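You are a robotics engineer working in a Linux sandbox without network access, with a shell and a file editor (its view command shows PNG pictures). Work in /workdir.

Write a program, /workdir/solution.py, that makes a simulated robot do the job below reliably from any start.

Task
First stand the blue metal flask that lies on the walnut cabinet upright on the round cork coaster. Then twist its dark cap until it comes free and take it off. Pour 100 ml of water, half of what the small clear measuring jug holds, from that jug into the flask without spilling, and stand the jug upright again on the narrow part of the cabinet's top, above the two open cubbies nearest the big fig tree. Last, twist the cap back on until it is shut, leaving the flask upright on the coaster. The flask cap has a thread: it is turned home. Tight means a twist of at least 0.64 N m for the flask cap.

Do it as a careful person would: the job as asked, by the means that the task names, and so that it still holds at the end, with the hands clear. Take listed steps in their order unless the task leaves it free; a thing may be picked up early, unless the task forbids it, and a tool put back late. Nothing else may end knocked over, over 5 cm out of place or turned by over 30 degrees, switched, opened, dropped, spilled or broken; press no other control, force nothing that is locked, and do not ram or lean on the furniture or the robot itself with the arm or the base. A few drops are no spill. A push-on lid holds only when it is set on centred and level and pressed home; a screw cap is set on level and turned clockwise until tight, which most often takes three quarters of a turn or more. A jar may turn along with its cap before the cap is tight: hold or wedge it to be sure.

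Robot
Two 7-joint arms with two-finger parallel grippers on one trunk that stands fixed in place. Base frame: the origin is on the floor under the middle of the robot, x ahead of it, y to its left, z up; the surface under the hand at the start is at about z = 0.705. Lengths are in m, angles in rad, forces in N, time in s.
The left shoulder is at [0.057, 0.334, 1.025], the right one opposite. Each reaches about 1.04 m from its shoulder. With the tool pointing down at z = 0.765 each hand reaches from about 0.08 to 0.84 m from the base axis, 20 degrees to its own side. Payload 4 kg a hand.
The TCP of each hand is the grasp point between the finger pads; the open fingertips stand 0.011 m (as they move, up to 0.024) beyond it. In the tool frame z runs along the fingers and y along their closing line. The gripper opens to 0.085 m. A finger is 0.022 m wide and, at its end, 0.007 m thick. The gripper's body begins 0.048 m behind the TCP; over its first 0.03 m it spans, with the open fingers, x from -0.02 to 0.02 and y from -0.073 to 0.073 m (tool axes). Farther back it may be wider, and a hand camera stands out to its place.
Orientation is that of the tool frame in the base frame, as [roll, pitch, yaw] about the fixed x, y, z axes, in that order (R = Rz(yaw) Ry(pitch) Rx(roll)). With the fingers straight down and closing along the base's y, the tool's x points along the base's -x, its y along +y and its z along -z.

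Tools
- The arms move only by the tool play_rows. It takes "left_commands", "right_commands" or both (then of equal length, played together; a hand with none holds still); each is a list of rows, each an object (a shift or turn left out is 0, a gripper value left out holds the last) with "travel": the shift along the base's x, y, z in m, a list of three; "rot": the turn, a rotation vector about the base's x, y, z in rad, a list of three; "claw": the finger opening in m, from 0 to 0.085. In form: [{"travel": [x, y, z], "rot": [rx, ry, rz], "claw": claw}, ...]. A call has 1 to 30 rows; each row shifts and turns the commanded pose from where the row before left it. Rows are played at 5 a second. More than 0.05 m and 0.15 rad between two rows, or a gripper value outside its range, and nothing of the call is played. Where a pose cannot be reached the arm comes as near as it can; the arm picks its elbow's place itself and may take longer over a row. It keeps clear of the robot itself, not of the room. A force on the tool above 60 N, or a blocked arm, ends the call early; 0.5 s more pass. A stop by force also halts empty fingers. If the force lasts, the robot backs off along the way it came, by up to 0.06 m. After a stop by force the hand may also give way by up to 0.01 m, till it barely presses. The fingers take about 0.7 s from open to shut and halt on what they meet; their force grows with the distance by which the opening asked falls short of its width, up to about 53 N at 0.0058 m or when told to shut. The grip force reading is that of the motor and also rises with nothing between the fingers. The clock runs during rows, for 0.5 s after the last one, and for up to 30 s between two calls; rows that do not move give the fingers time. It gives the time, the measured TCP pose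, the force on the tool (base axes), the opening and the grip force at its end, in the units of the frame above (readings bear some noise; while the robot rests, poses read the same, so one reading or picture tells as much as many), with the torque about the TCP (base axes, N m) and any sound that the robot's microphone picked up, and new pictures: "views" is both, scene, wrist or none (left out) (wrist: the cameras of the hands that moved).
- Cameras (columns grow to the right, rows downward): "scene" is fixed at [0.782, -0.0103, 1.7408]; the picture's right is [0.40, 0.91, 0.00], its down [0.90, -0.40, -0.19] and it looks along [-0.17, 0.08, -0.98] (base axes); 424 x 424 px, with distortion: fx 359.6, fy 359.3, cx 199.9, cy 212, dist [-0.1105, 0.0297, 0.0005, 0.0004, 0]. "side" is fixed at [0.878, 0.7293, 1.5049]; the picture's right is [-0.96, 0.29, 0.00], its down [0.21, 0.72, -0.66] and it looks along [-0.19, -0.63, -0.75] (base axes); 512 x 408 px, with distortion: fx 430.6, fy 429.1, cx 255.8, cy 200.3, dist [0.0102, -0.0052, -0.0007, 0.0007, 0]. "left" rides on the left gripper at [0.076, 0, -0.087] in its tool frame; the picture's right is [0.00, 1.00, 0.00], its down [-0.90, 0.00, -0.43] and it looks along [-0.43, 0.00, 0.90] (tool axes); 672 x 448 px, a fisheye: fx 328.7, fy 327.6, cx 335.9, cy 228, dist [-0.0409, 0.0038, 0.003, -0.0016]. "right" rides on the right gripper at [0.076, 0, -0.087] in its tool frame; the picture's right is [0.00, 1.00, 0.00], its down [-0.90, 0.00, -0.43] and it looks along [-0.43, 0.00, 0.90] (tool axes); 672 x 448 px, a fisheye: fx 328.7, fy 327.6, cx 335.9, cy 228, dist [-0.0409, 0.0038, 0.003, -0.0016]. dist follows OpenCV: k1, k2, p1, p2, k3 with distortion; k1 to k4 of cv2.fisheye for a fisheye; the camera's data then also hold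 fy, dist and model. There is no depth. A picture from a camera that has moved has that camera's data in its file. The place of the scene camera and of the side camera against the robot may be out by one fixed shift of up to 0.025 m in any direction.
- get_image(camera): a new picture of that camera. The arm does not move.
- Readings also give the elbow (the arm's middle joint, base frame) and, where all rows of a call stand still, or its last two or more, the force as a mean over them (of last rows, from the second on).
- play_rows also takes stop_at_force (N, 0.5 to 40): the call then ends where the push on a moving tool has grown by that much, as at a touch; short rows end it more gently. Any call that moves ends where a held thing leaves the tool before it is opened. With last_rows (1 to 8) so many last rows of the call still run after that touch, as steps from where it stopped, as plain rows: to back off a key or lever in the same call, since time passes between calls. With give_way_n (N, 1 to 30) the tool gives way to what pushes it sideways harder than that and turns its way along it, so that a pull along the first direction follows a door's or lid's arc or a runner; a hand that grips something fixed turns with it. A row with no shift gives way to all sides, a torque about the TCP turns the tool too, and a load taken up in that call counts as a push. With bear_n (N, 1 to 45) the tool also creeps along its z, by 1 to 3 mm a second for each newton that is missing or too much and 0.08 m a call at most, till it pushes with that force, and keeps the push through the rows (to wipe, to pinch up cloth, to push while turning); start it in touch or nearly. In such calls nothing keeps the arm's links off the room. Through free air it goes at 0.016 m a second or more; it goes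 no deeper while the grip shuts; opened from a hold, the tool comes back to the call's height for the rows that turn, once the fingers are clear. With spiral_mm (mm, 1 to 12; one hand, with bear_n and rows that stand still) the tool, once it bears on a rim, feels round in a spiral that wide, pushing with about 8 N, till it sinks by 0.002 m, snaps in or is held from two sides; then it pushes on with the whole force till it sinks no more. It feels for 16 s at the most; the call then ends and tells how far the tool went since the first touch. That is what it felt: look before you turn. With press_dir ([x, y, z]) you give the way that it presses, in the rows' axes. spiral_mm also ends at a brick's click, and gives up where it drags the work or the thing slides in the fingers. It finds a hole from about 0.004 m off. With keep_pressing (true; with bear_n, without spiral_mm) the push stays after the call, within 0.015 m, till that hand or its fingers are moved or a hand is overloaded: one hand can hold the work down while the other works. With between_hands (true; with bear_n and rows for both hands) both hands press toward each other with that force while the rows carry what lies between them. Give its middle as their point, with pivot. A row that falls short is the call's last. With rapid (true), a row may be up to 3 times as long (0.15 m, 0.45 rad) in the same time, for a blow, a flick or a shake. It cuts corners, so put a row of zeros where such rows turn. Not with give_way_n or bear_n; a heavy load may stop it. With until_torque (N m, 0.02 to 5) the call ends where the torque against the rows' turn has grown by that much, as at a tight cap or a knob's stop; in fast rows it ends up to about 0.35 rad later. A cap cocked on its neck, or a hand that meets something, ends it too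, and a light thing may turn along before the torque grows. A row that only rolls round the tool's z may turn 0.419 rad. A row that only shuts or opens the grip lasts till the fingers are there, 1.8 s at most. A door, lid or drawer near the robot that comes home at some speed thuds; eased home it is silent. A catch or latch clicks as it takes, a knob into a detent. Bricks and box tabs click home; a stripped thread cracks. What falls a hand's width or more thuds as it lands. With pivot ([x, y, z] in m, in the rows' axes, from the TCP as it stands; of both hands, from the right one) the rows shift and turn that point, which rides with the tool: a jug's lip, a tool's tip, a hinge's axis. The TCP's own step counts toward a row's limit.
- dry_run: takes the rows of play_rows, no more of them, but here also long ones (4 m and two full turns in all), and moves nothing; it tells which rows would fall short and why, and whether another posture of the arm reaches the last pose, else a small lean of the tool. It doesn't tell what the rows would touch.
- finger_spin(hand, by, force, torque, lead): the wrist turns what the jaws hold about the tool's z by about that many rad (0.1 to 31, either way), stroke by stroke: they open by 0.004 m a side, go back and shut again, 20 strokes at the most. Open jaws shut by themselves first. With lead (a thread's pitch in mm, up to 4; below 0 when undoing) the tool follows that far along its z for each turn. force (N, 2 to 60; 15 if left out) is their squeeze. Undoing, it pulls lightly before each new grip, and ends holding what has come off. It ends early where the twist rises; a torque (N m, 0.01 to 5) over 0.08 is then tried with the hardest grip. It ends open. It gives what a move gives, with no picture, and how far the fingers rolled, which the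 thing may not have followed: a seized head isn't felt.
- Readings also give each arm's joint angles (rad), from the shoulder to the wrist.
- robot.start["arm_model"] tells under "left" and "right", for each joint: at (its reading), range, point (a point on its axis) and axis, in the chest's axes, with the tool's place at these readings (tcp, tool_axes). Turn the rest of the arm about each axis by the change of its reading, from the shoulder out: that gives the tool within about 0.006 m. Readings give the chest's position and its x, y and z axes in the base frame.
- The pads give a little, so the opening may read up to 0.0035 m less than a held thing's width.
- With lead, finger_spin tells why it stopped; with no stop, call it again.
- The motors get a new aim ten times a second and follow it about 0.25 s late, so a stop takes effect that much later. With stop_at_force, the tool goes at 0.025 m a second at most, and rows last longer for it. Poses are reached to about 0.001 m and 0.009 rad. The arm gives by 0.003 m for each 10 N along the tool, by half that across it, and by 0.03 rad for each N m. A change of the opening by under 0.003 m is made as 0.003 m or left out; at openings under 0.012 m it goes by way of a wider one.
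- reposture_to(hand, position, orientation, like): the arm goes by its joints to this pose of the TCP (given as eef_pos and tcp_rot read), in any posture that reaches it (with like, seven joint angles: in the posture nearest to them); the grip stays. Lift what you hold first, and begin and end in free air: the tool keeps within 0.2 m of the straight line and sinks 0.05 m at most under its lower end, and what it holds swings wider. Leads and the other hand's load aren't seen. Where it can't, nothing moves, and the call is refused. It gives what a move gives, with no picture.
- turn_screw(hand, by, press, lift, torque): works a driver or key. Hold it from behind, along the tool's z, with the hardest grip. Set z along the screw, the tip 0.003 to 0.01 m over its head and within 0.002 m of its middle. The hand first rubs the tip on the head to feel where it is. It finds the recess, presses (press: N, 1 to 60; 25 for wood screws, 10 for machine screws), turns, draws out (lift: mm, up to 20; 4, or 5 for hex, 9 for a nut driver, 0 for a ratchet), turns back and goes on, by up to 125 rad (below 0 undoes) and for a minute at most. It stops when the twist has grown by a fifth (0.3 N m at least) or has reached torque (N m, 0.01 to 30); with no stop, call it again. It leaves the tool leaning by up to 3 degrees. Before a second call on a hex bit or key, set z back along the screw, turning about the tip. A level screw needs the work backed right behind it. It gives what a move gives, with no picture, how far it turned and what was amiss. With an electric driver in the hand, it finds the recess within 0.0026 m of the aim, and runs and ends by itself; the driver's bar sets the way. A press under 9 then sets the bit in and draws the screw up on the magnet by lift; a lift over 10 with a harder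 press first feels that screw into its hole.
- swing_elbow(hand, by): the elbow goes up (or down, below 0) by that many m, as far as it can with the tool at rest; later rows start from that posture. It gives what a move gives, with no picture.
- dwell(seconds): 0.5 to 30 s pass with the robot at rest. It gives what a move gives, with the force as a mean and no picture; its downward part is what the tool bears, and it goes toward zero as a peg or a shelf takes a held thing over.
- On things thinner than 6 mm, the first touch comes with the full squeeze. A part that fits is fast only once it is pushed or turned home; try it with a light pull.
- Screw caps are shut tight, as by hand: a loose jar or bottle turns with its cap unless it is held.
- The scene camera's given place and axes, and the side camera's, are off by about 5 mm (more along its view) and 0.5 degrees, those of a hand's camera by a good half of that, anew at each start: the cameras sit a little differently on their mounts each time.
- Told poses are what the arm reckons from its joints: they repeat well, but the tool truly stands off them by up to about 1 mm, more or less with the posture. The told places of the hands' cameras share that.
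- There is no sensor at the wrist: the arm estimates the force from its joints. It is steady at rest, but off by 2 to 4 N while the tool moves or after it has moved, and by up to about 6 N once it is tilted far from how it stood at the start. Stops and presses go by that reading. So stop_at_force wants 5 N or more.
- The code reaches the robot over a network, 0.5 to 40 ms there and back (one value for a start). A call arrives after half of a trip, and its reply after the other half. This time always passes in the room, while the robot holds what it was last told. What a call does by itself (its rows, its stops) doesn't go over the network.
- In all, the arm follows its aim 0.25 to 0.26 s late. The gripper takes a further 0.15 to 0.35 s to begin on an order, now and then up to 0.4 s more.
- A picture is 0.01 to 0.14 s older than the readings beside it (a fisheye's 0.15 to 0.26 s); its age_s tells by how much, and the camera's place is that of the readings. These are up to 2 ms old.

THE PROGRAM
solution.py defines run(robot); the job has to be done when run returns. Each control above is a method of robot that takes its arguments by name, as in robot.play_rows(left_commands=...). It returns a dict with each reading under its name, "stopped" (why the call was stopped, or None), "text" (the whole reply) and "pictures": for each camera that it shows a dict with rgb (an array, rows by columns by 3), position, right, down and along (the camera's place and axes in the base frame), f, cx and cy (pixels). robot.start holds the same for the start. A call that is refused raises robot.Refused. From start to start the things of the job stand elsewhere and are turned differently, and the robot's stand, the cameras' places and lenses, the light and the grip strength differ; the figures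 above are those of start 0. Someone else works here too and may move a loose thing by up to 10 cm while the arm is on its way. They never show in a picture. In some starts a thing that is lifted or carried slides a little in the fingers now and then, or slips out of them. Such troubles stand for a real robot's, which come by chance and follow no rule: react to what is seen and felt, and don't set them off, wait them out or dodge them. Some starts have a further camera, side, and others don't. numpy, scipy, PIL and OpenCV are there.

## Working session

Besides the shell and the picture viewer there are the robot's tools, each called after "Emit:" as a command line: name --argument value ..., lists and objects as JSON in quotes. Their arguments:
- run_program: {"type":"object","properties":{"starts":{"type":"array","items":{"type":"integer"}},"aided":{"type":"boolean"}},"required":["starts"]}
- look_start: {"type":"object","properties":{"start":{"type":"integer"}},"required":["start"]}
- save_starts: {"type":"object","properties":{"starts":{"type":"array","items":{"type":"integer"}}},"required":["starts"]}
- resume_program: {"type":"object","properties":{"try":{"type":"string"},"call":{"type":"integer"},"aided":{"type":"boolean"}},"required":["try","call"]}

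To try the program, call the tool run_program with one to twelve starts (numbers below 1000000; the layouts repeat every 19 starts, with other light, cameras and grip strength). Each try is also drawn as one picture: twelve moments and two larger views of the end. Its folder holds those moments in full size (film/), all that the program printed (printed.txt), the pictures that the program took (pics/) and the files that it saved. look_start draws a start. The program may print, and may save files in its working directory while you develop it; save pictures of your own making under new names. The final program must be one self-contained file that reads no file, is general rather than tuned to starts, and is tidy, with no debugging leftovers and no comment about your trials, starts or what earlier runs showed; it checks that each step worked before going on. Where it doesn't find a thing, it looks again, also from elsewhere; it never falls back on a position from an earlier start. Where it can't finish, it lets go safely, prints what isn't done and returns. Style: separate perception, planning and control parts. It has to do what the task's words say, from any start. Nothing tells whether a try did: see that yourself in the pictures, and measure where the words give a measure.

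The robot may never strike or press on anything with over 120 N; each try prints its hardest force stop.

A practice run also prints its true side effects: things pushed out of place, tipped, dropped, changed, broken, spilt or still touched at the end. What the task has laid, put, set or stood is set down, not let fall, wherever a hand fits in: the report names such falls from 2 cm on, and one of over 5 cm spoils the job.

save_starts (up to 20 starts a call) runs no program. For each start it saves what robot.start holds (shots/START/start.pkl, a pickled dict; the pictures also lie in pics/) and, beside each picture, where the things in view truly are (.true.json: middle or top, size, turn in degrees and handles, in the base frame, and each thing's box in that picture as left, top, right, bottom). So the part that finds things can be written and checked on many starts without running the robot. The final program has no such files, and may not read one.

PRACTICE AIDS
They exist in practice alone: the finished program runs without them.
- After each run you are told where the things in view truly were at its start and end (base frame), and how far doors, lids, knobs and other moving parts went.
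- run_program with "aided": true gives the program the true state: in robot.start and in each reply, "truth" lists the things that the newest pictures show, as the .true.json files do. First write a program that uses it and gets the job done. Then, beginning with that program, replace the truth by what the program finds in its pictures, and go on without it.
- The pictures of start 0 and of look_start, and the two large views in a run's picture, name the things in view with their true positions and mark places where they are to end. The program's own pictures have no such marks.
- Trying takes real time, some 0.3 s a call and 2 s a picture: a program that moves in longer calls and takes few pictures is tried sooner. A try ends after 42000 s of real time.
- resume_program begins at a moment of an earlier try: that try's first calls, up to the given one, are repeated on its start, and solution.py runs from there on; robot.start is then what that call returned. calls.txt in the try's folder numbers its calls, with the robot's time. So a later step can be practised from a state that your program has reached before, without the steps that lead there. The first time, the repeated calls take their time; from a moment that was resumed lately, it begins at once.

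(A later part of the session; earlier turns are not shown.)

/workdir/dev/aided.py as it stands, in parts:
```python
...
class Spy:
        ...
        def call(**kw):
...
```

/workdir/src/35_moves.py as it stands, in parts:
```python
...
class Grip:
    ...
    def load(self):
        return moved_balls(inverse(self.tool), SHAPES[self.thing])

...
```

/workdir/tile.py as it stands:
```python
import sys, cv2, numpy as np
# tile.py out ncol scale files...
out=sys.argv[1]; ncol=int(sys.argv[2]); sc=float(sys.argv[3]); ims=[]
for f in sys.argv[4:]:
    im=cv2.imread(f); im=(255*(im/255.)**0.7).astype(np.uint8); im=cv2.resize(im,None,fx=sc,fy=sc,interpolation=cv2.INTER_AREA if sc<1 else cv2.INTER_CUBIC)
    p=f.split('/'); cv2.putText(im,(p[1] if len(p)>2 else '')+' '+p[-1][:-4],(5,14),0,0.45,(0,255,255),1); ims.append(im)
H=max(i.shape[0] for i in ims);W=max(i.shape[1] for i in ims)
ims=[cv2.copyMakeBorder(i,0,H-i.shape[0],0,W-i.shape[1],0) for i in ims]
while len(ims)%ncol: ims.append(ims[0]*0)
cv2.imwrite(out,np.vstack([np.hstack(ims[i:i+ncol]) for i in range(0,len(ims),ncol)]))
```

View /workdir/runs/012_start21/film.png

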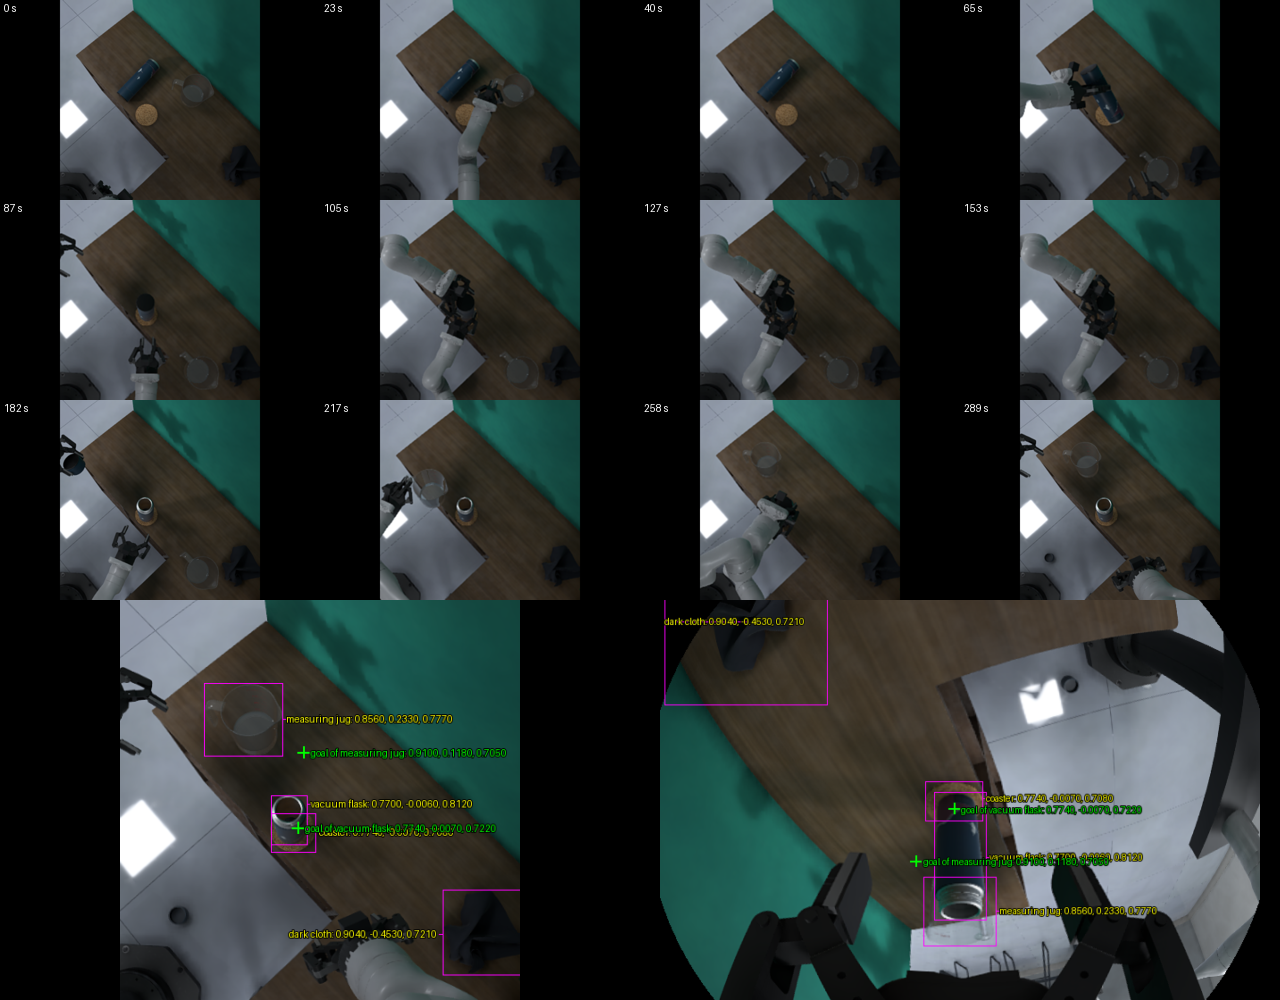

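```bash
cd /workdir && python3 - <<'P'
import pickle
d=pickle.load(open('runs/012_start21/look024.pkl','rb'))
for k,t in d['truth'].items(): print(t)
print(d['arms']); print({k:v for k,v in d['pics']['left'].items() if k!='rgb'})
P
cut -c1-250 runs/012_start21/printed.txt | sed -n '1,60p'
```

```text
{'name': 'vacuum flask', 'centre': [0.773, -0.007, 0.813], 'size': [0.066, 0.066, 0.203], 'yaw': -92.0, 'tilt': 0, 'foot_top_z': [0.711, 0.914]}
{'name': 'coaster', 'centre': [0.775, -0.006, 0.708], 'size': [0.1, 0.1, 0.006], 'yaw': -18.0, 'tilt': 0, 'foot_top_z': [0.705, 0.711]}
{'name': 'measuring jug', 'centre': [0.856, 0.233, 0.777], 'size': [0.173, 0.12, 0.145], 'yaw': 125.0, 'tilt': 0, 'foot_top_z': [0.705, 0.85], 'handles': [[0.809, 0.299, 0.785]]}
{'name': 'narrow walnut top', 'top': [0.91, 0.118, 0.705], 'size': [0.653, 0.364], 'yaw': -90.0}
{'name': 'flask cap', 'centre': [0.737, 0.097, 0.954], 'size': [0.066, 0.066, 0.041], 'yaw': -7.0, 'tilt': 6, 'foot_top_z': [0.929, 0.979]}
{'name': 'dark cloth', 'centre': [0.904, -0.453, 0.721], 'corners': [[1.001, -0.412, 0.71], [0.866, -0.391, 0.706], [0.833, -0.49, 0.721], [0.961, -0.56, 0.706]], 'top_z': 0.754, 'own_corners': [[0.883, -0.433, 0.706], [0.833, -0.49, 0.721], [0.961, -0.56, 0.706], [0.963, -0.413, 0.706]], 'lies_open': 0.37}
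{'name': 'sports bottle', 'centre': [0.91, -0.096, 0.533], 'size': [0.071, 0.071, 0.202], 'yaw': -90.0, 'tilt': 0, 'foot_top_z': [0.432, 0.634]}
{'name': 'travel cup', 'centre': [0.905, 0.036, 0.513], 'size': [0.081, 0.081, 0.163], 'yaw': -90.0, 'tilt': 0, 'foot_top_z': [0.432, 0.595]}
{'name': 'shaker bottle', 'centre': [0.905, 0.281, 0.516], 'size': [0.087, 0.087, 0.168], 'yaw': -90.0, 'tilt': 0, 'foot_top_z': [0.432, 0.6]}
{'left': {'pose': array([[ 0.23576902, -0.94197012,  0.23896706,  0.7399    ],
       [-0.66694162, -0.3356871 , -0.66520902,  0.0866    ],
       [ 0.70682518, -0.0025414 , -0.7073837 ,  0.9652    ],
       [ 0.        ,  0.        ,  0.        ,  1.        ]]), 'q': array([-0.34 ,  1.077, -1.059,  1.086,  0.269,  0.848,  0.956]), 'opening': 0.0648, 'grip': ('cap', array([[ 0.70710678,  0.        ,  0.70710678,  0.        ],
       [ 0.        , -1.        ,  0.        ,  0.        ],
       [ 0.70710678,  0.        , -0.70710678,  0.0225    ],
       [ 0.        ,  0.        ,  0.        ,  1.        ]]))}, 'right': {'pose': array([[ 0.20129642,  0.16384631,  0.96572985,  0.773     ],
       [ 0.03517591, -0.98648432,  0.16003547, -0.007     ],
       [ 0.97889857,  0.00175586, -0.2043392 ,  0.7705    ],
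       [ 0.        ,  0.        ,  0.        ,  1.        ]]), 'q': array([ 0.056,  1.609, -0.944,  1.522, -0.075, -1.339,  0.969]), 'opening': 0.0643, 'grip': ('flask', array([[ 0.20791169,  0.        ,  0.9781476 ,  0.        ],
       [ 0.        , -1.        ,  0.        ,  0.        ],
       [ 0.9781476 ,  0.        , -0.20791169,  0.06      ],
       [ 0.        ,  0.        ,  0.        ,  1.        ]]))}}
{'position': array([0.7366, 0.0944, 1.0795]), 'right': array([-0.9423, -0.335 , -0.002 ]), 'down': array([-0.3149,  0.8879, -0.3354]), 'along': array([ 0.1142, -0.3154, -0.942 ]), 'f': 328.7, 'cx': 335.9, 'cy': 228.0, 'fy': 327.6, 'dist': array([-0.0409,  0.0038,  0.003 , -0.0016]), 'model': 'fisheye', 'age_s': 0.246}
  look 0 start ['scene', 'right', 'left', 'side']
  #1 t5.5 play r n24 [0.8777, -0.1134, 0.9412] o0.0852 F[-1.0, 0.9, 2.6] M[-0.16, 0.3, -0.12] q[0.27, 0.9, 0.02, 1.16, -0.04, 0.2, 0.03] | flask[0.863, 0.132, 0.738] y96 t90 coaster[0.775, -0.007, 0.708] y-19 t0 jug[0.975, -0.073, 0.777] y116 t0 cap[
  look 1 locate jug ['right']
  #3 t17.8 repo r n0 [0.8499, -0.0449, 0.8259] o0.0852 F[-3.0, 2.5, 2.2] M[-0.18, 0.46, -0.49] q[-0.26, 1.59, -1.26, 1.4, -0.2, -0.65, 1.51] | cup[0.905, 0.036, 0.513] y-90 t0
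  #4 t19.5 play r n1 [0.8504, -0.0447, 0.8258] o0.0319 F[-3.1, 2.5, 1.3] M[-0.19, 0.33, -0.48] q[-0.26, 1.59, -1.26, 1.4, -0.2, -0.65, 1.51] |
  look 2 locate jug ['right']
  #6 t22.0 play r n10 [0.934, -0.0033, 0.7917] o0.0319 F[-3.2, 3.0, 2.3] M[-0.23, 0.26, -0.53] q[-0.04, 1.65, -1.21, 0.92, -0.26, -0.38, 1.53] | jug[0.977, -0.073, 0.777] y116 t0 bottle[0.905, 0.281, 0.516] y-90 t0
  #7 t23.3 play r n1 [0.9353, -0.004, 0.7925] o0.0100 F[-1.4, 2.3, 3.1] M[-0.76, -0.19, -0.7] q[-0.04, 1.65, -1.2, 0.92, -0.25, -0.39, 1.53] | jug[0.977, -0.073, 0.778] y115 t1
  #8 t28.3 play r n22 [0.755, -0.2372, 0.8416] o0.0096 F[-2.0, 1.8, -0.7] M[0.21, 0.5, -0.34] q[-0.48, 1.54, -1.23, 1.92, -0.2, -1.36, 1.29] | jug[0.762, -0.317, 0.824] y89 t2
  look 3 track jug ['left', 'right']
  #11 t30.1 play r n6 [0.7547, -0.2364, 0.7998] o0.0096 F[-1.6, 1.1, -1.3] M[0.25, 0.38, -0.13] q[-0.47, 1.62, -1.17, 1.89, -0.11, -1.36, 1.26] | jug[0.762, -0.316, 0.783] y89 t2
  #12 t31.6 play r n5 [0.7547, -0.2352, 0.7932] o0.0096 F[-1.4, 3.7, 4.3] M[-0.55, 0.28, -0.02] q[-0.46, 1.62, -1.15, 1.88, -0.1, -1.36, 1.26] | jug[0.762, -0.315, 0.778] y89 t1
  #13 t33.5 play r n1 [0.7545, -0.2356, 0.7932] o0.0316 F[-2.5, 2.1, 0.9] M[-0.32, 0.11, -0.22] q[-0.46, 1.62, -1.15, 1.88, -0.1, -1.37, 1.26] | jug[0.762, -0.317, 0.777] y90 t0
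  #14 t36.0 play r n10 [0.6609, -0.2367, 0.8256] o0.0316 F[-2.7, 2.7, 3.3] M[-0.05, 0.44, -0.46] q[-0.48, 1.61, -1.17, 2.2, -0.12, -1.66, 1.22] |
  #15 t39.6 play r n11 [0.6746, -0.2726, 0.9797] o0.0316 F[0.4, 1.0, 1.9] M[-0.18, 0.39, -0.11] q[-0.92, 1.21, -1.2, 1.41, -0.16, 0.81, 1.59] |
  #16 t45.1 repo l n0 [0.6484, -0.0548, 1.0713] o0.0852 F[-0.3, -1.6, -3.0] M[-0.46, -0.12, -0.07] q[-0.14, 0.71, -0.8, 1.39, -0.35, 0.52, 1.3] |
  #17 t49.3 repo l n0 [0.838, -0.0123, 1.0681] o0.0852 F[0.1, -1.3, -3.0] M[-0.32, -0.22, 0.13] q[-0.11, 0.97, -0.95, 1.3, -1.01, -0.28, 0.06] |
  #18 t53.8 repo l n0 [0.7752, 0.1235, 0.8247] o0.0852 F[-0.4, -1.2, -2.8] M[0.1, -0.19, 0.12] q[-0.02, 1.15, -0.93, 1.2, -1.7, -0.98, -1.27] |
  look 4 locate flask ['left']
  #20 t56.3 play l n10 [0.8237, 0.1272, 0.7377] o0.0852 F[-0.8, -1.0, -2.3] M[0.0, -0.08, 0.25] q[0.04, 1.34, -0.87, 0.98, -1.67, -0.9, -1.18] |
  #21 t58.4 play l n1 [0.8244, 0.1279, 0.7384] o0.0631 F[-0.8, -1.4, -3.0] M[0.02, -0.37, -0.01] q[0.04, 1.34, -0.87, 0.97, -1.67, -0.9, -1.17] | flask[0.863, 0.132, 0.738] y95 t90 cap[0.764, 0.122, 0.738] y95 t90
  #22 t65.2 play l n30 [0.7921, 0.04, 0.955] o0.0631 F[-1.1, -0.1, -5.2] M[-0.02, -0.35, -0.06] q[-0.09, 1.03, -1.06, 1.37, -1.41, -0.73, 0.84] | flask[0.788, 0.01, 0.931] y-46 t52 cap[0.8, 0.087, 0.992] y-46 t52
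  #23 t67.9 play l n11 [0.7757, -0.0062, 0.9545] o0.0631 F[0.6, -1.2, -4.7] M[-0.2, 0.12, 0.05] q[-0.04, 0.98, -0.89, 1.53, -0.88, -0.55, 1.4] | flask[0.777, -0.007, 0.916] y-106 t0 cap[0.776, -0.007, 1.016] y-106 t0
  look 5 locate coaster ['right']
  #25 t68.9 play l n2 [0.776, -0.0062, 0.9544] o0.0631 F[0.3, -0.8, -5.5] M[-0.15, 0.02, 0.06] q[-0.04, 0.98, -0.89, 1.53, -0.88, -0.55, 1.4] | cap[0.777, -0.007, 1.015] y-106 t0
  look 6 track flask ['left', 'right']
  #28 t71.9 play l n12 [0.7759, -0.0053, 0.8586] o0.0631 F[1.3, -1.6, -6.0] M[-0.23, -0.23, 0.06] q[-0.06, 1.2, -0.92, 1.56, -0.59, -0.67, 1.25] | flask[0.777, -0.006, 0.82] y-106 t0 cap[0.777, -0.006, 0.919] y-106 t0
  #29 t73.4 play l n5 [0.7765, -0.0056, 0.8513] o0.0631 F[0.4, -0.3, -5.0] M[-0.09, -0.17, -0.08] q[-0.05, 1.21, -0.92, 1.56, -0.57, -0.67, 1.24] | flask[0.777, -0.006, 0.813] y-106 t0 cap[0.777, -0.006, 0.912] y-106 t0
  #30 t74.9 play l n1 [0.7757, -0.0057, 0.85] o0.0852 F[0.8, -1.0, -3.6] M[-0.3, -0.34, 0.0] q[-0.05, 1.21, -0.92, 1.56, -0.57, -0.67, 1.24] | flask[0.777, -0.006, 0.812] y-106 t0
  #31 t77.4 play l n10 [0.6977, 0.0313, 0.9007] o0.0852 F[0.5, -2.3, -3.6] M[0.0, -0.35, 0.12] q[-0.17, 1.05, -1.0, 1.87, -0.58, -0.8, 1.16] |
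  look 7 locate flask ['left']
  #33 t80.1 play l n8 [0.6794, 0.2618, 0.9799] o0.0852 F[1.2, -3.1, -1.7] M[-0.2, -0.05, -0.22] q[-0.89, 1.21, -1.18, 1.39, -0.18, 0.82, 1.6] |
  #34 t86.7 repo r n0 [0.688, -0.1131, 0.8537] o0.0316 F[0.3, 1.6, 2.0] M[-0.22, 0.51, 0.02] q[-0.64, 1.4, -1.15, 1.9, 0.03, -0.38, 1.39] |
  #35 t90.8 repo r n0 [0.5784, -0.0955, 0.8715] o0.0316 F[-0.9, 3.3, 1.6] M[-0.12, 0.45, -0.49] q[-0.37, 1.64, -1.15, 2.39, 0.14, -1.59, 1.33] |
  #36 t92.5 play r n5 [0.6877, -0.0461, 0.7917] o0.0316 F[-2.0, 1.7, 1.6] M[-0.29, 0.41, -0.39] q[-0.3, 1.73, -1.1, 1.93, 0.23, -1.24, 1.25] |
  #37 t93.8 play r n1 [0.6876, -0.0462, 0.7917] o0.0852 F[-2.0, 1.7, 1.6] M[-0.28, 0.41, -0.41] q[-0.3, 1.73, -1.1, 1.93, 0.23, -1.24, 1.25] |
  look 8 locate flask ['right']
  #39 t96.3 play r n10 [0.7771, -0.0058, 0.7709] o0.0852 F[-2.6, 3.1, 1.6] M[-0.25, 0.32, -0.62] q[-0.19, 1.74, -1.14, 1.57, 0.21, -0.99, 1.2] |
  #40 t98.2 play r n1 [0.777, -0.0058, 0.7711] o0.0648 F[-3.0, 2.9, 1.5] M[-0.2, 0.37, -0.64] q[-0.19, 1.74, -1.14, 1.57, 0.21, -0.99, 1.2] | flask[0.777, -0.006, 0.813] y-106 t0
  #41 t102.8 repo l n0 [0.753, 0.0599, 0.9851] o0.0852 F[0.0, -2.6, -2.1] M[-0.14, 0.02, -0.08] q[-0.3, 1.21, -1.4, 0.97, 0.7, 0.99, 0.71] |
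  look 9 locate flask ['left']
  #43 t105.3 play l n10 [0.7771, -0.0058, 0.9142] o0.0852 F[0.4, -1.9, -2.7] M[-0.21, 0.02, 0.0] q[-0.15, 1.32, -1.32, 0.87, 0.73, 0.9, 0.72] |
  #44 t107.1 play l n1 [0.7767, -0.0059, 0.9141] o0.0655 F[0.2, -0.8, -2.7] M[-0.23, 0.08, 0.05] q[-0.15, 1.32, -1.32, 0.87, 0.73, 0.9, 0.72] |
  #45 t110.2 play l n13 [0.7764, -0.0054, 0.9154] o0.0655 F[-0.6, -0.2, -2.2] M[-0.25, 0.24, -0.1] q[0.86, 1.06, 0.52, 0.9, 0.26, 0.83, -1.18] | flask[0.775, -0.007, 0.813] y-92 t1 cap[0.776, -0.006, 0.913] y-16 t1
  #46 t111.5 play l n1 [0.7772, -0.006, 0.9154] o0.0852 F[0.5, 0.5, -1.9] M[0.09, 0.07, -0.04] q[0.87, 1.06, 0.53, 0.91, 0.27, 0.81, -1.19] |
  #47 t114.5 play l n12 [0.7769, -0.0063, 0.9165] o0.0852 F[0.6, -2.1, -2.2] M[-0.15, 0.05, -0.1] q[-0.13, 1.27, -1.18, 0.86, 0.54, 0.86, 0.8] |
  #48 t116.3 play l n1 [0.7762, -0.0064, 0.9156] o0.0660 F[-1.6, -4.2, -2.3] M[-0.17, 0.1, -0.02] q[-0.13, 1.27, -1.17, 0.87, 0.54, 0.86, 0.8] | cap[0.777, -0.006, 0.913] y-15 t1
  #49 t119.4 play l n13 [0.7762, -0.0057, 0.9169] o0.0660 F[-1.9, 0.3, -1.5] M[0.04, 0.69, -0.06] q[0.87, 1.06, 0.55, 0.89, 0.24, 0.84, -1.16] | cap[0.776, -0.006, 0.914] y75 t1
  #50 t120.8 play l n4 [0.7768, -0.0055, 0.9197] o0.0660 F[-0.5, -1.1, -10.9] M[0.06, 0.58, 0.0] q[0.87, 1.06, 0.55, 0.9, 0.24, 0.83, -1.16] | flask[0.776, -0.007, 0.816] y-92 t1 cap[0.777, -0.006, 0.917] y74 t1
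pull 0.0027999999999999137 -9.4 -0.0032999999999999696
  #51 t122.1 play l n4 [0.7767, -0.0056, 0.9168] o0.0660 F[-3.2, -1.1, -5.4] M[0.31, 0.61, 0.02] q[0.87, 1.06, 0.55, 0.9, 0.24, 0.83, -1.16] | flask[0.776, -0.007, 0.813] y-92 t1 cap[0.777, -0.006, 0.914] y74 t1
  #52 t123.8 play l n1 [0.7769, -0.0056, 0.9171] o0.0852 F[-0.4, -0.4, -1.8] M[0.08, -0.06, -0.04] q[0.87, 1.06, 0.55, 0.9, 0.24, 0.83, -1.16] | flask[0.775, -0.007, 0.813] y-92 t0 cap[0.775, -0.006, 0.914] y74 t0
  #53 t126.7 play l n12 [0.777, -0.0063, 0.9167] o0.0852 F[-0.1, -1.5, -1.5] M[-0.1, -0.07, 0.01] q[-0.13, 1.25, -1.14, 0.86, 0.5, 0.86, 0.82] | flask[0.774, -0.007, 0.813] y-92 t1 cap[0.775, -0.006, 0.914] y74 t1
  #54 t128.5 play l n1 [0.7762, -0.006, 0.9175] o0.0660 F[-1.6, -2.7, 0.3] M[-0.1, -0.06, -0.06] q[-0.13, 1.25, -1.14, 0.87, 0.5, 0.85, 0.82] | flask[0.775, -0.007, 0.813] y-92 t1 cap[0.776, -0.006, 0.914] y75 t1
  #55 t131.7 play l n13 [0.7765, -0.0056, 0.9188] o0.0660 F[-1.3, 1.0, -1.0] M[0.15, 0.41, -0.1] q[0.86, 1.05, 0.52, 0.89, 0.28, 0.84, -1.17] | cap[0.776, -0.006, 0.915] y165 t1
  #56 t133.0 play l n4 [0.7769, -0.0056, 0.9204] o0.0660 F[-0.1, 1.0, -12.5] M[0.07, 0.24, -0.17] q[0.86, 1.05, 0.51, 0.89, 0.28, 0.84, -1.16] | flask[0.775, -0.007, 0.815] y-92 t1 cap[0.776, -0.006, 0.917] y165 t1
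pull 0.0016999999999999238 -11.5 -0.0035999999999999366
  #57 t134.3 play l n4 [0.7768, -0.0055, 0.919] o0.0660 F[-1.9, 0.8, -5.1] M[0.09, 0.26, -0.07] q[0.86, 1.05, 0.52, 0.89, 0.28, 0.84, -1.17] | flask[0.776, -0.007, 0.813] y-92 t1 cap[0.777, -0.006, 0.915] y165 t1
  #58 t135.4 play l n1 [0.777, -0.0056, 0.9185] o0.0852 F[0.2, 0.2, -2.2] M[0.06, 0.04, -0.01] q[0.87, 1.05, 0.52, 0.91, 0.28, 0.82, -1.18] | flask[0.775, -0.007, 0.813] y-92 t1 cap[0.776, -0.006, 0.915] y165 t1
  #59 t138.3 play l n12 [0.7764, -0.0063, 0.9184] o0.0852 F[1.3, -2.1, -2.3] M[-0.09, 0.08, -0.13] q[-0.13, 1.26, -1.15, 0.86, 0.51, 0.87, 0.82] |
```

```bash
cd /workdir && grep -n -E "pull|turned|set on|stroke|SOUND|STOP|: the " runs/012_start19/printed.txt runs/012_start24/printed.txt | cut -c1-230; cut -c1-230 runs/012_start19/printed.txt | sed -n '138,160p'
```

```text
runs/012_start19/printed.txt:43:pull 0.0043999999999999595 -11.4 -0.0021999999999999797
runs/012_start19/printed.txt:50:pull 0.0042999999999999705 -8.8 -0.0016999999999999238
runs/012_start19/printed.txt:57:pull 0.0041999999999999815 -9.6 -0.0012999999999999678
runs/012_start19/printed.txt:64:pull 0.0 -1.6 0.0019000000000000128
runs/012_start19/printed.txt:65:turned 450.0
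runs/012_start19/printed.txt:128:set on None [-0.6  3.2  8.9] 0.0009000000000001229
runs/012_start19/printed.txt:130:stroke None 90.31324063512794 0.18000000000000002 0.22000000000000003 [1.5 2.6 6.9]
runs/012_start19/printed.txt:135:stroke None 180.1243073634717 0.19 -0.16000000000000003 [1.  2.8 2.6]
runs/012_start19/printed.txt:140:stroke None 269.9003848248094 0.03 -0.22999999999999998 [ 1.2 -0.9  2.4]
runs/012_start19/printed.txt:145:stroke None 359.69242424909896 0.39 -0.16000000000000003 [0.6 1.8 1. ]
runs/012_start19/printed.txt:149:  #147 t317.7 play l n20 [0.6818, 0.0111, 0.9177] o0.0655 F[0.6, 0.5, 1.3] M[-0.17, 0.01, -0.12] STOP stopped in row 19 (left hand): the torque grew by the amount asked; the commanded pose is now t
runs/012_start19/printed.txt:150:stroke stopped in row 19 (left hand): the torque grew by the amount asked; the commanded pose is now the measured one 440.4050722560323 0.16999999999999998 0.41000000000000003 [0.6 0.5 1.3]
runs/012_start24/printed.txt:43:pull 0.0036000000000000476 -8.8 -0.0021333333333332094
runs/012_start24/printed.txt:50:pull 0.0030000000000000027 -8.2 -0.0022111111111109416
runs/012_start24/printed.txt:57:pull 0.0031999999999999806 -5.4 -0.0018888888888887179
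runs/012_start24/printed.txt:64:pull 0.0035999999999999366 -6.6000000000000005 -0.0015666666666664941
runs/012_start24/printed.txt:71:pull 0.0 -2.0 0.0019555555555557103
runs/012_start24/printed.txt:72:turned 490.00000000000006
runs/012_start24/printed.txt:120:set on None [ 2.  -1.1  3.9] 0.0019555555555555992
runs/012_start24/printed.txt:122:stroke None 69.98117591761417 -0.21000000000000002 -0.35 [ 0.5 -0.4  3.4]
runs/012_start24/printed.txt:127:stroke None 140.1241131807335 0.04999999999999999 0.14 [-1.2  0.6  1.7]
runs/012_start24/printed.txt:132:stroke None 210.2673119769569 0.16999999999999998 -0.21 [-1.2  0.4  2.8]
runs/012_start24/printed.txt:137:stroke None 280.2487797813097 0.06 0.24 [-1.5 -0.1  5.1]
runs/012_start24/printed.txt:142:stroke None 350.24989001845347 -0.09000000000000001 -0.11 [-0.1 -0.7  2.1]
runs/012_start24/printed.txt:147:stroke None 420.65233224529277 0.03 -0.29 [-0.4  1.1  2.8]
runs/012_start24/printed.txt:151:  #145 t289.6 play l n16 [0.8623, 0.034, 0.9203] o0.0652 F[0.1, 1.4, 1.4] M[0.25, -0.19, -0.94] STOP stopped in row 7 (left hand): the torque grew by the amount asked; the commanded pose is now the
runs/012_start24/printed.txt:152:stroke stopped in row 7 (left hand): the torque grew by the amount asked; the commanded pose is now the measured one 447.0546565687083 -0.83 0.5800000000000001 [0.1 1.4 1.4]
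  #138 t290.8 play l n1 [0.6819, 0.0106, 0.9189] o0.0655 F[1.4, 0.7, 0.2] M[-0.13, 0.21, -0.15] q[1.36, 1.1, 1.02, 1.87, -0.38, -0.37, -0.68] | cap[0.682, 0.01, 0.915] y163 t1
  #139 t295.3 play l n20 [0.6821, 0.0114, 0.9179] o0.0655 F[1.2, -0.9, 2.4] M[0.35, 0.1, -0.12] q[0.34, 1.2, 0.7, 1.1, 1.33, -1.74, -0.98] | flask[0.682, 0.011, 0.813] y-106 t0 coaster[0.684, 0.012, 0.708] y-175 t0 cap[0.682, 0.01
stroke None 269.9003848248094 0.03 -0.22999999999999998 [ 1.2 -0.9  2.4]
  #140 t296.6 play l n1 [0.6821, 0.0114, 0.9178] o0.0853 F[2.1, 0.5, 2.6] M[0.19, 0.17, -0.24] q[0.34, 1.2, 0.7, 1.1, 1.33, -1.74, -0.98] | cap[0.682, 0.01, 0.914] y73 t0
  #141 t299.7 play l n12 [0.6818, 0.0112, 0.9183] o0.0853 F[1.0, 1.7, 0.3] M[-0.23, 0.23, -0.13] q[1.36, 1.09, 1.01, 1.87, -0.38, -0.37, -0.67] | flask[0.682, 0.011, 0.813] y-106 t1 coaster[0.684, 0.013, 0.708] y-175 t0 cap[0.682,
  #142 t301.7 play l n1 [0.6821, 0.0108, 0.9186] o0.0655 F[1.1, 2.1, 0.0] M[-0.29, 0.09, -0.31] q[1.36, 1.09, 1.01, 1.87, -0.38, -0.37, -0.67] | flask[0.682, 0.011, 0.813] y-106 t0 coaster[0.684, 0.012, 0.708] y-175 t0 cap[0.682, 
  #143 t306.2 play l n20 [0.6817, 0.0116, 0.9177] o0.0655 F[0.6, 1.8, 1.0] M[0.14, -0.16, 0.08] q[0.33, 1.19, 0.69, 1.1, 1.34, -1.73, -0.97] | cap[0.682, 0.011, 0.913] y-16 t0
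stroke None 359.69242424909896 0.39 -0.16000000000000003 [0.6 1.8 1. ]
  #144 t307.6 play l n1 [0.6818, 0.0116, 0.9175] o0.0853 F[1.5, 1.7, 1.3] M[-0.11, 0.0, -0.08] q[0.33, 1.2, 0.68, 1.09, 1.34, -1.74, -0.97] | flask[0.682, 0.011, 0.813] y-106 t1 cap[0.681, 0.01, 0.913] y-17 t1
  #145 t310.6 play l n12 [0.6812, 0.011, 0.9192] o0.0853 F[1.4, 3.2, 0.2] M[-0.21, 0.34, -0.43] q[1.35, 1.08, 1.0, 1.87, -0.4, -0.37, -0.64] |
  #146 t312.5 play l n1 [0.6819, 0.0108, 0.9186] o0.0655 F[1.3, 2.6, 0.0] M[-0.2, 0.27, -0.29] q[1.35, 1.08, 1.0, 1.87, -0.4, -0.37, -0.64] | cap[0.682, 0.011, 0.913] y-17 t1
  #147 t317.7 play l n20 [0.6818, 0.0111, 0.9177] o0.0655 F[0.6, 0.5, 1.3] M[-0.17, 0.01, -0.12] STOP stopped in row 19 (left hand): the torque grew by the amount asked; the commanded pose is now the measured one q[0.4, 1.12, 0.7,
stroke stopped in row 19 (left hand): the torque grew by the amount asked; the commanded pose is now the measured one 440.4050722560323 0.16999999999999998 0.41000000000000003 [0.6 0.5 1.3]
  #148 t318.8 play l n1 [0.682, 0.0114, 0.9176] o0.0853 F[-0.3, 0.0, 0.7] M[-0.23, -0.11, 0.13] q[0.4, 1.11, 0.7, 1.34, 1.27, -1.63, -0.9] | flask[0.682, 0.011, 0.813] y-108 t0 cap[0.682, 0.011, 0.912] y-98 t0
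  #149 t319.7 play l n2 [0.6824, 0.0119, 0.9139] o0.0853 F[-0.2, 2.2, 1.4] M[-0.14, -0.09, 0.28] q[0.33, 1.19, 0.68, 1.11, 1.34, -1.72, -0.96] |
  #150 t322.2 play l n10 [0.6861, 0.1061, 0.9491] o0.0853 F[0.4, 2.3, 0.7] M[-0.31, -0.15, 0.0] q[0.17, 1.14, 0.66, 1.08, 1.45, -1.83, -0.96] |
  #151 t325.8 repo l n0 [0.5956, 0.2813, 0.979] o0.0853 F[0.2, 2.0, 1.0] M[-0.11, -0.05, 0.08] q[-0.46, 0.76, 0.0, 1.65, 1.94, -1.38, -0.74] |
  #152 t326.9 play r n1 [0.6831, 0.0107, 0.7707] o0.0853 F[1.7, -0.8, 1.3] M[0.02, 0.17, 0.6] q[0.24, 1.33, -0.39, 1.84, 0.04, -1.33, 0.39] | flask[0.683, 0.011, 0.812] y-108 t0 cap[0.683, 0.011, 0.912] y-98 t0
  #153 t329.4 play r n10 [0.5973, -0.0366, 0.7921] o0.0853 F[1.9, 0.7, 2.3] M[0.09, 0.47, 0.45] q[0.22, 1.31, -0.38, 2.17, 0.06, -1.63, 0.39] |
  look 25 locate flask ['right']
  #155 t334.4 play r n22 [0.6174, -0.2156, 1.0205] o0.0853 F[0.0, -0.2, -0.6] M[0.07, 0.22, 0.0] q[0.15, 0.58, 0.2, 1.19, -0.41, 1.34, -1.75] |
real 668 s
```

```bash
cd /workdir
grep look runs/012_start21/printed.txt | tr '\n' ';'; ls runs/012_start21/pics | grep png | tr '\n' ' '; python3 tile.py v/a.png 3 0.72 $(ls runs/012_start21/pics/*.png | sed -n '1,15p')
```

```text
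  look 0 start ['scene', 'right', 'left', 'side'];  look 1 locate jug ['right'];  look 2 locate jug ['right'];  look 3 track jug ['left', 'right'];  look 4 locate flask ['left'];  look 5 locate coaster ['right'];  look 6 track flask ['left', 'right'];  look 7 locate flask ['left'];  look 8 locate flask ['right'];  look 9 locate flask ['left'];  look 10 locate flask ['left'];  look 11 track cap ['left'];  look 12 locate flask ['right'];  look 13 locate jug ['scene', 'right', 'left', 'side'];  look 14 locate jug ['right'];  look 15 track jug ['left', 'right'];  look 16 locate flask ['left'];  look 17 track jug ['left', 'right'];  look 18 track jug ['left', 'right'];  look 19 track jug ['left', 'right'];  look 20 locate jug ['right'];  look 21 track cap ['left'];  look 22 locate flask ['right'];  look 23 locate flask ['left'];  look 24 track cap ['left'];  look 25 locate flask ['right'];000_left.png 000_right.png 000_scene.png 000_side.png 003_right.png 007_right.png 012_left.png 014_right.png 027_left.png 033_right.png 035_left.png 036_right.png 043_left.png 051_right.png 056_left.png 101_left.png 102_left.png 106_right.png 107_scene.png 108_right.png 109_left.png 110_side.png 114_right.png 119_left.png 120_right.png 124_left.png 125_left.png 126_right.png 128_left.png 129_right.png 133_left.png 134_right.png 142_right.png 143_left.png 147_right.png 152_left.png 153_left.png 171_right.png 
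```

View /workdir/v/a.png

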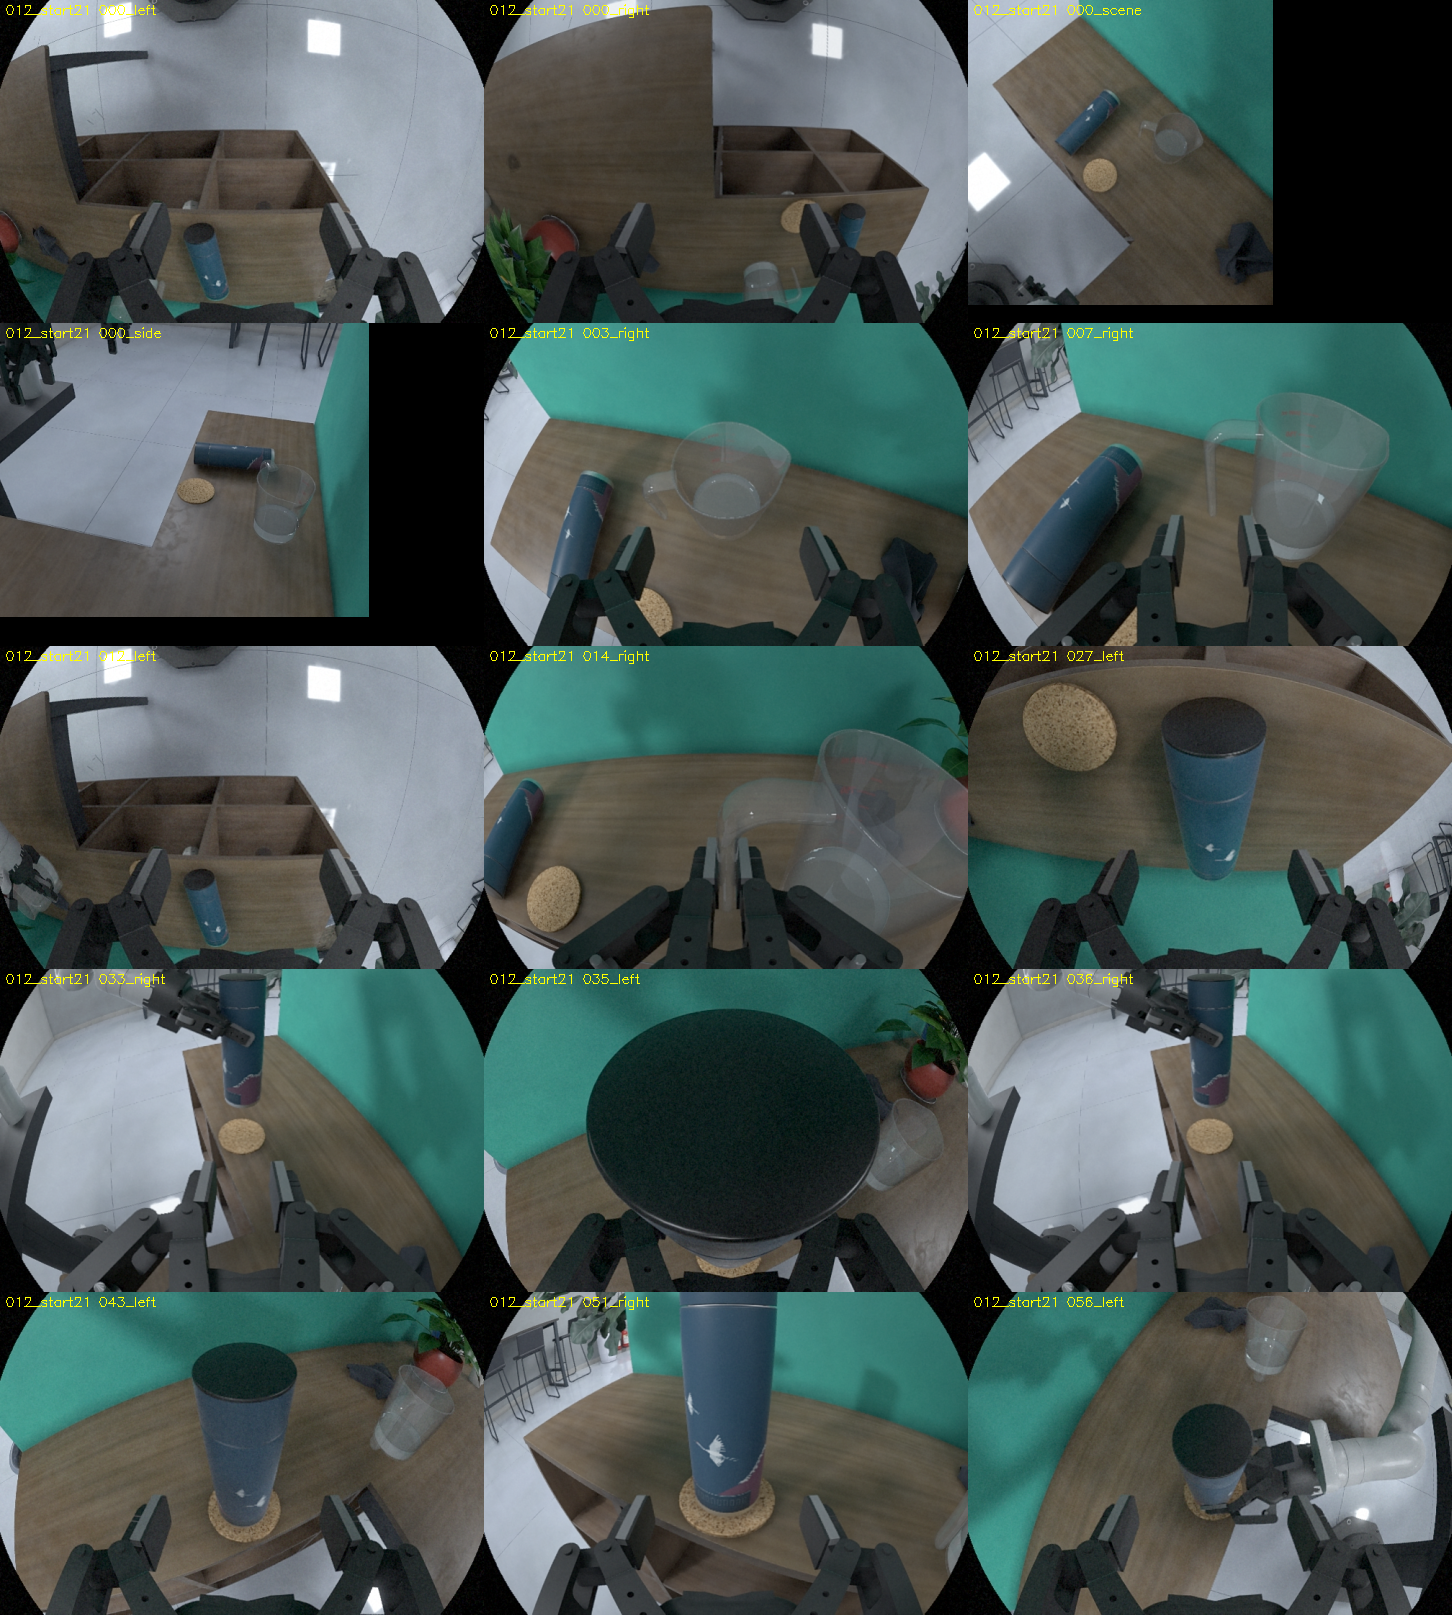

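```bash
cd /workdir && python3 tile.py v/a.png 3 0.72 $(ls runs/012_start21/pics/*.png | sed -n '16,18p;23p;26,33p;35,37p')
```

```text
(no output)
```

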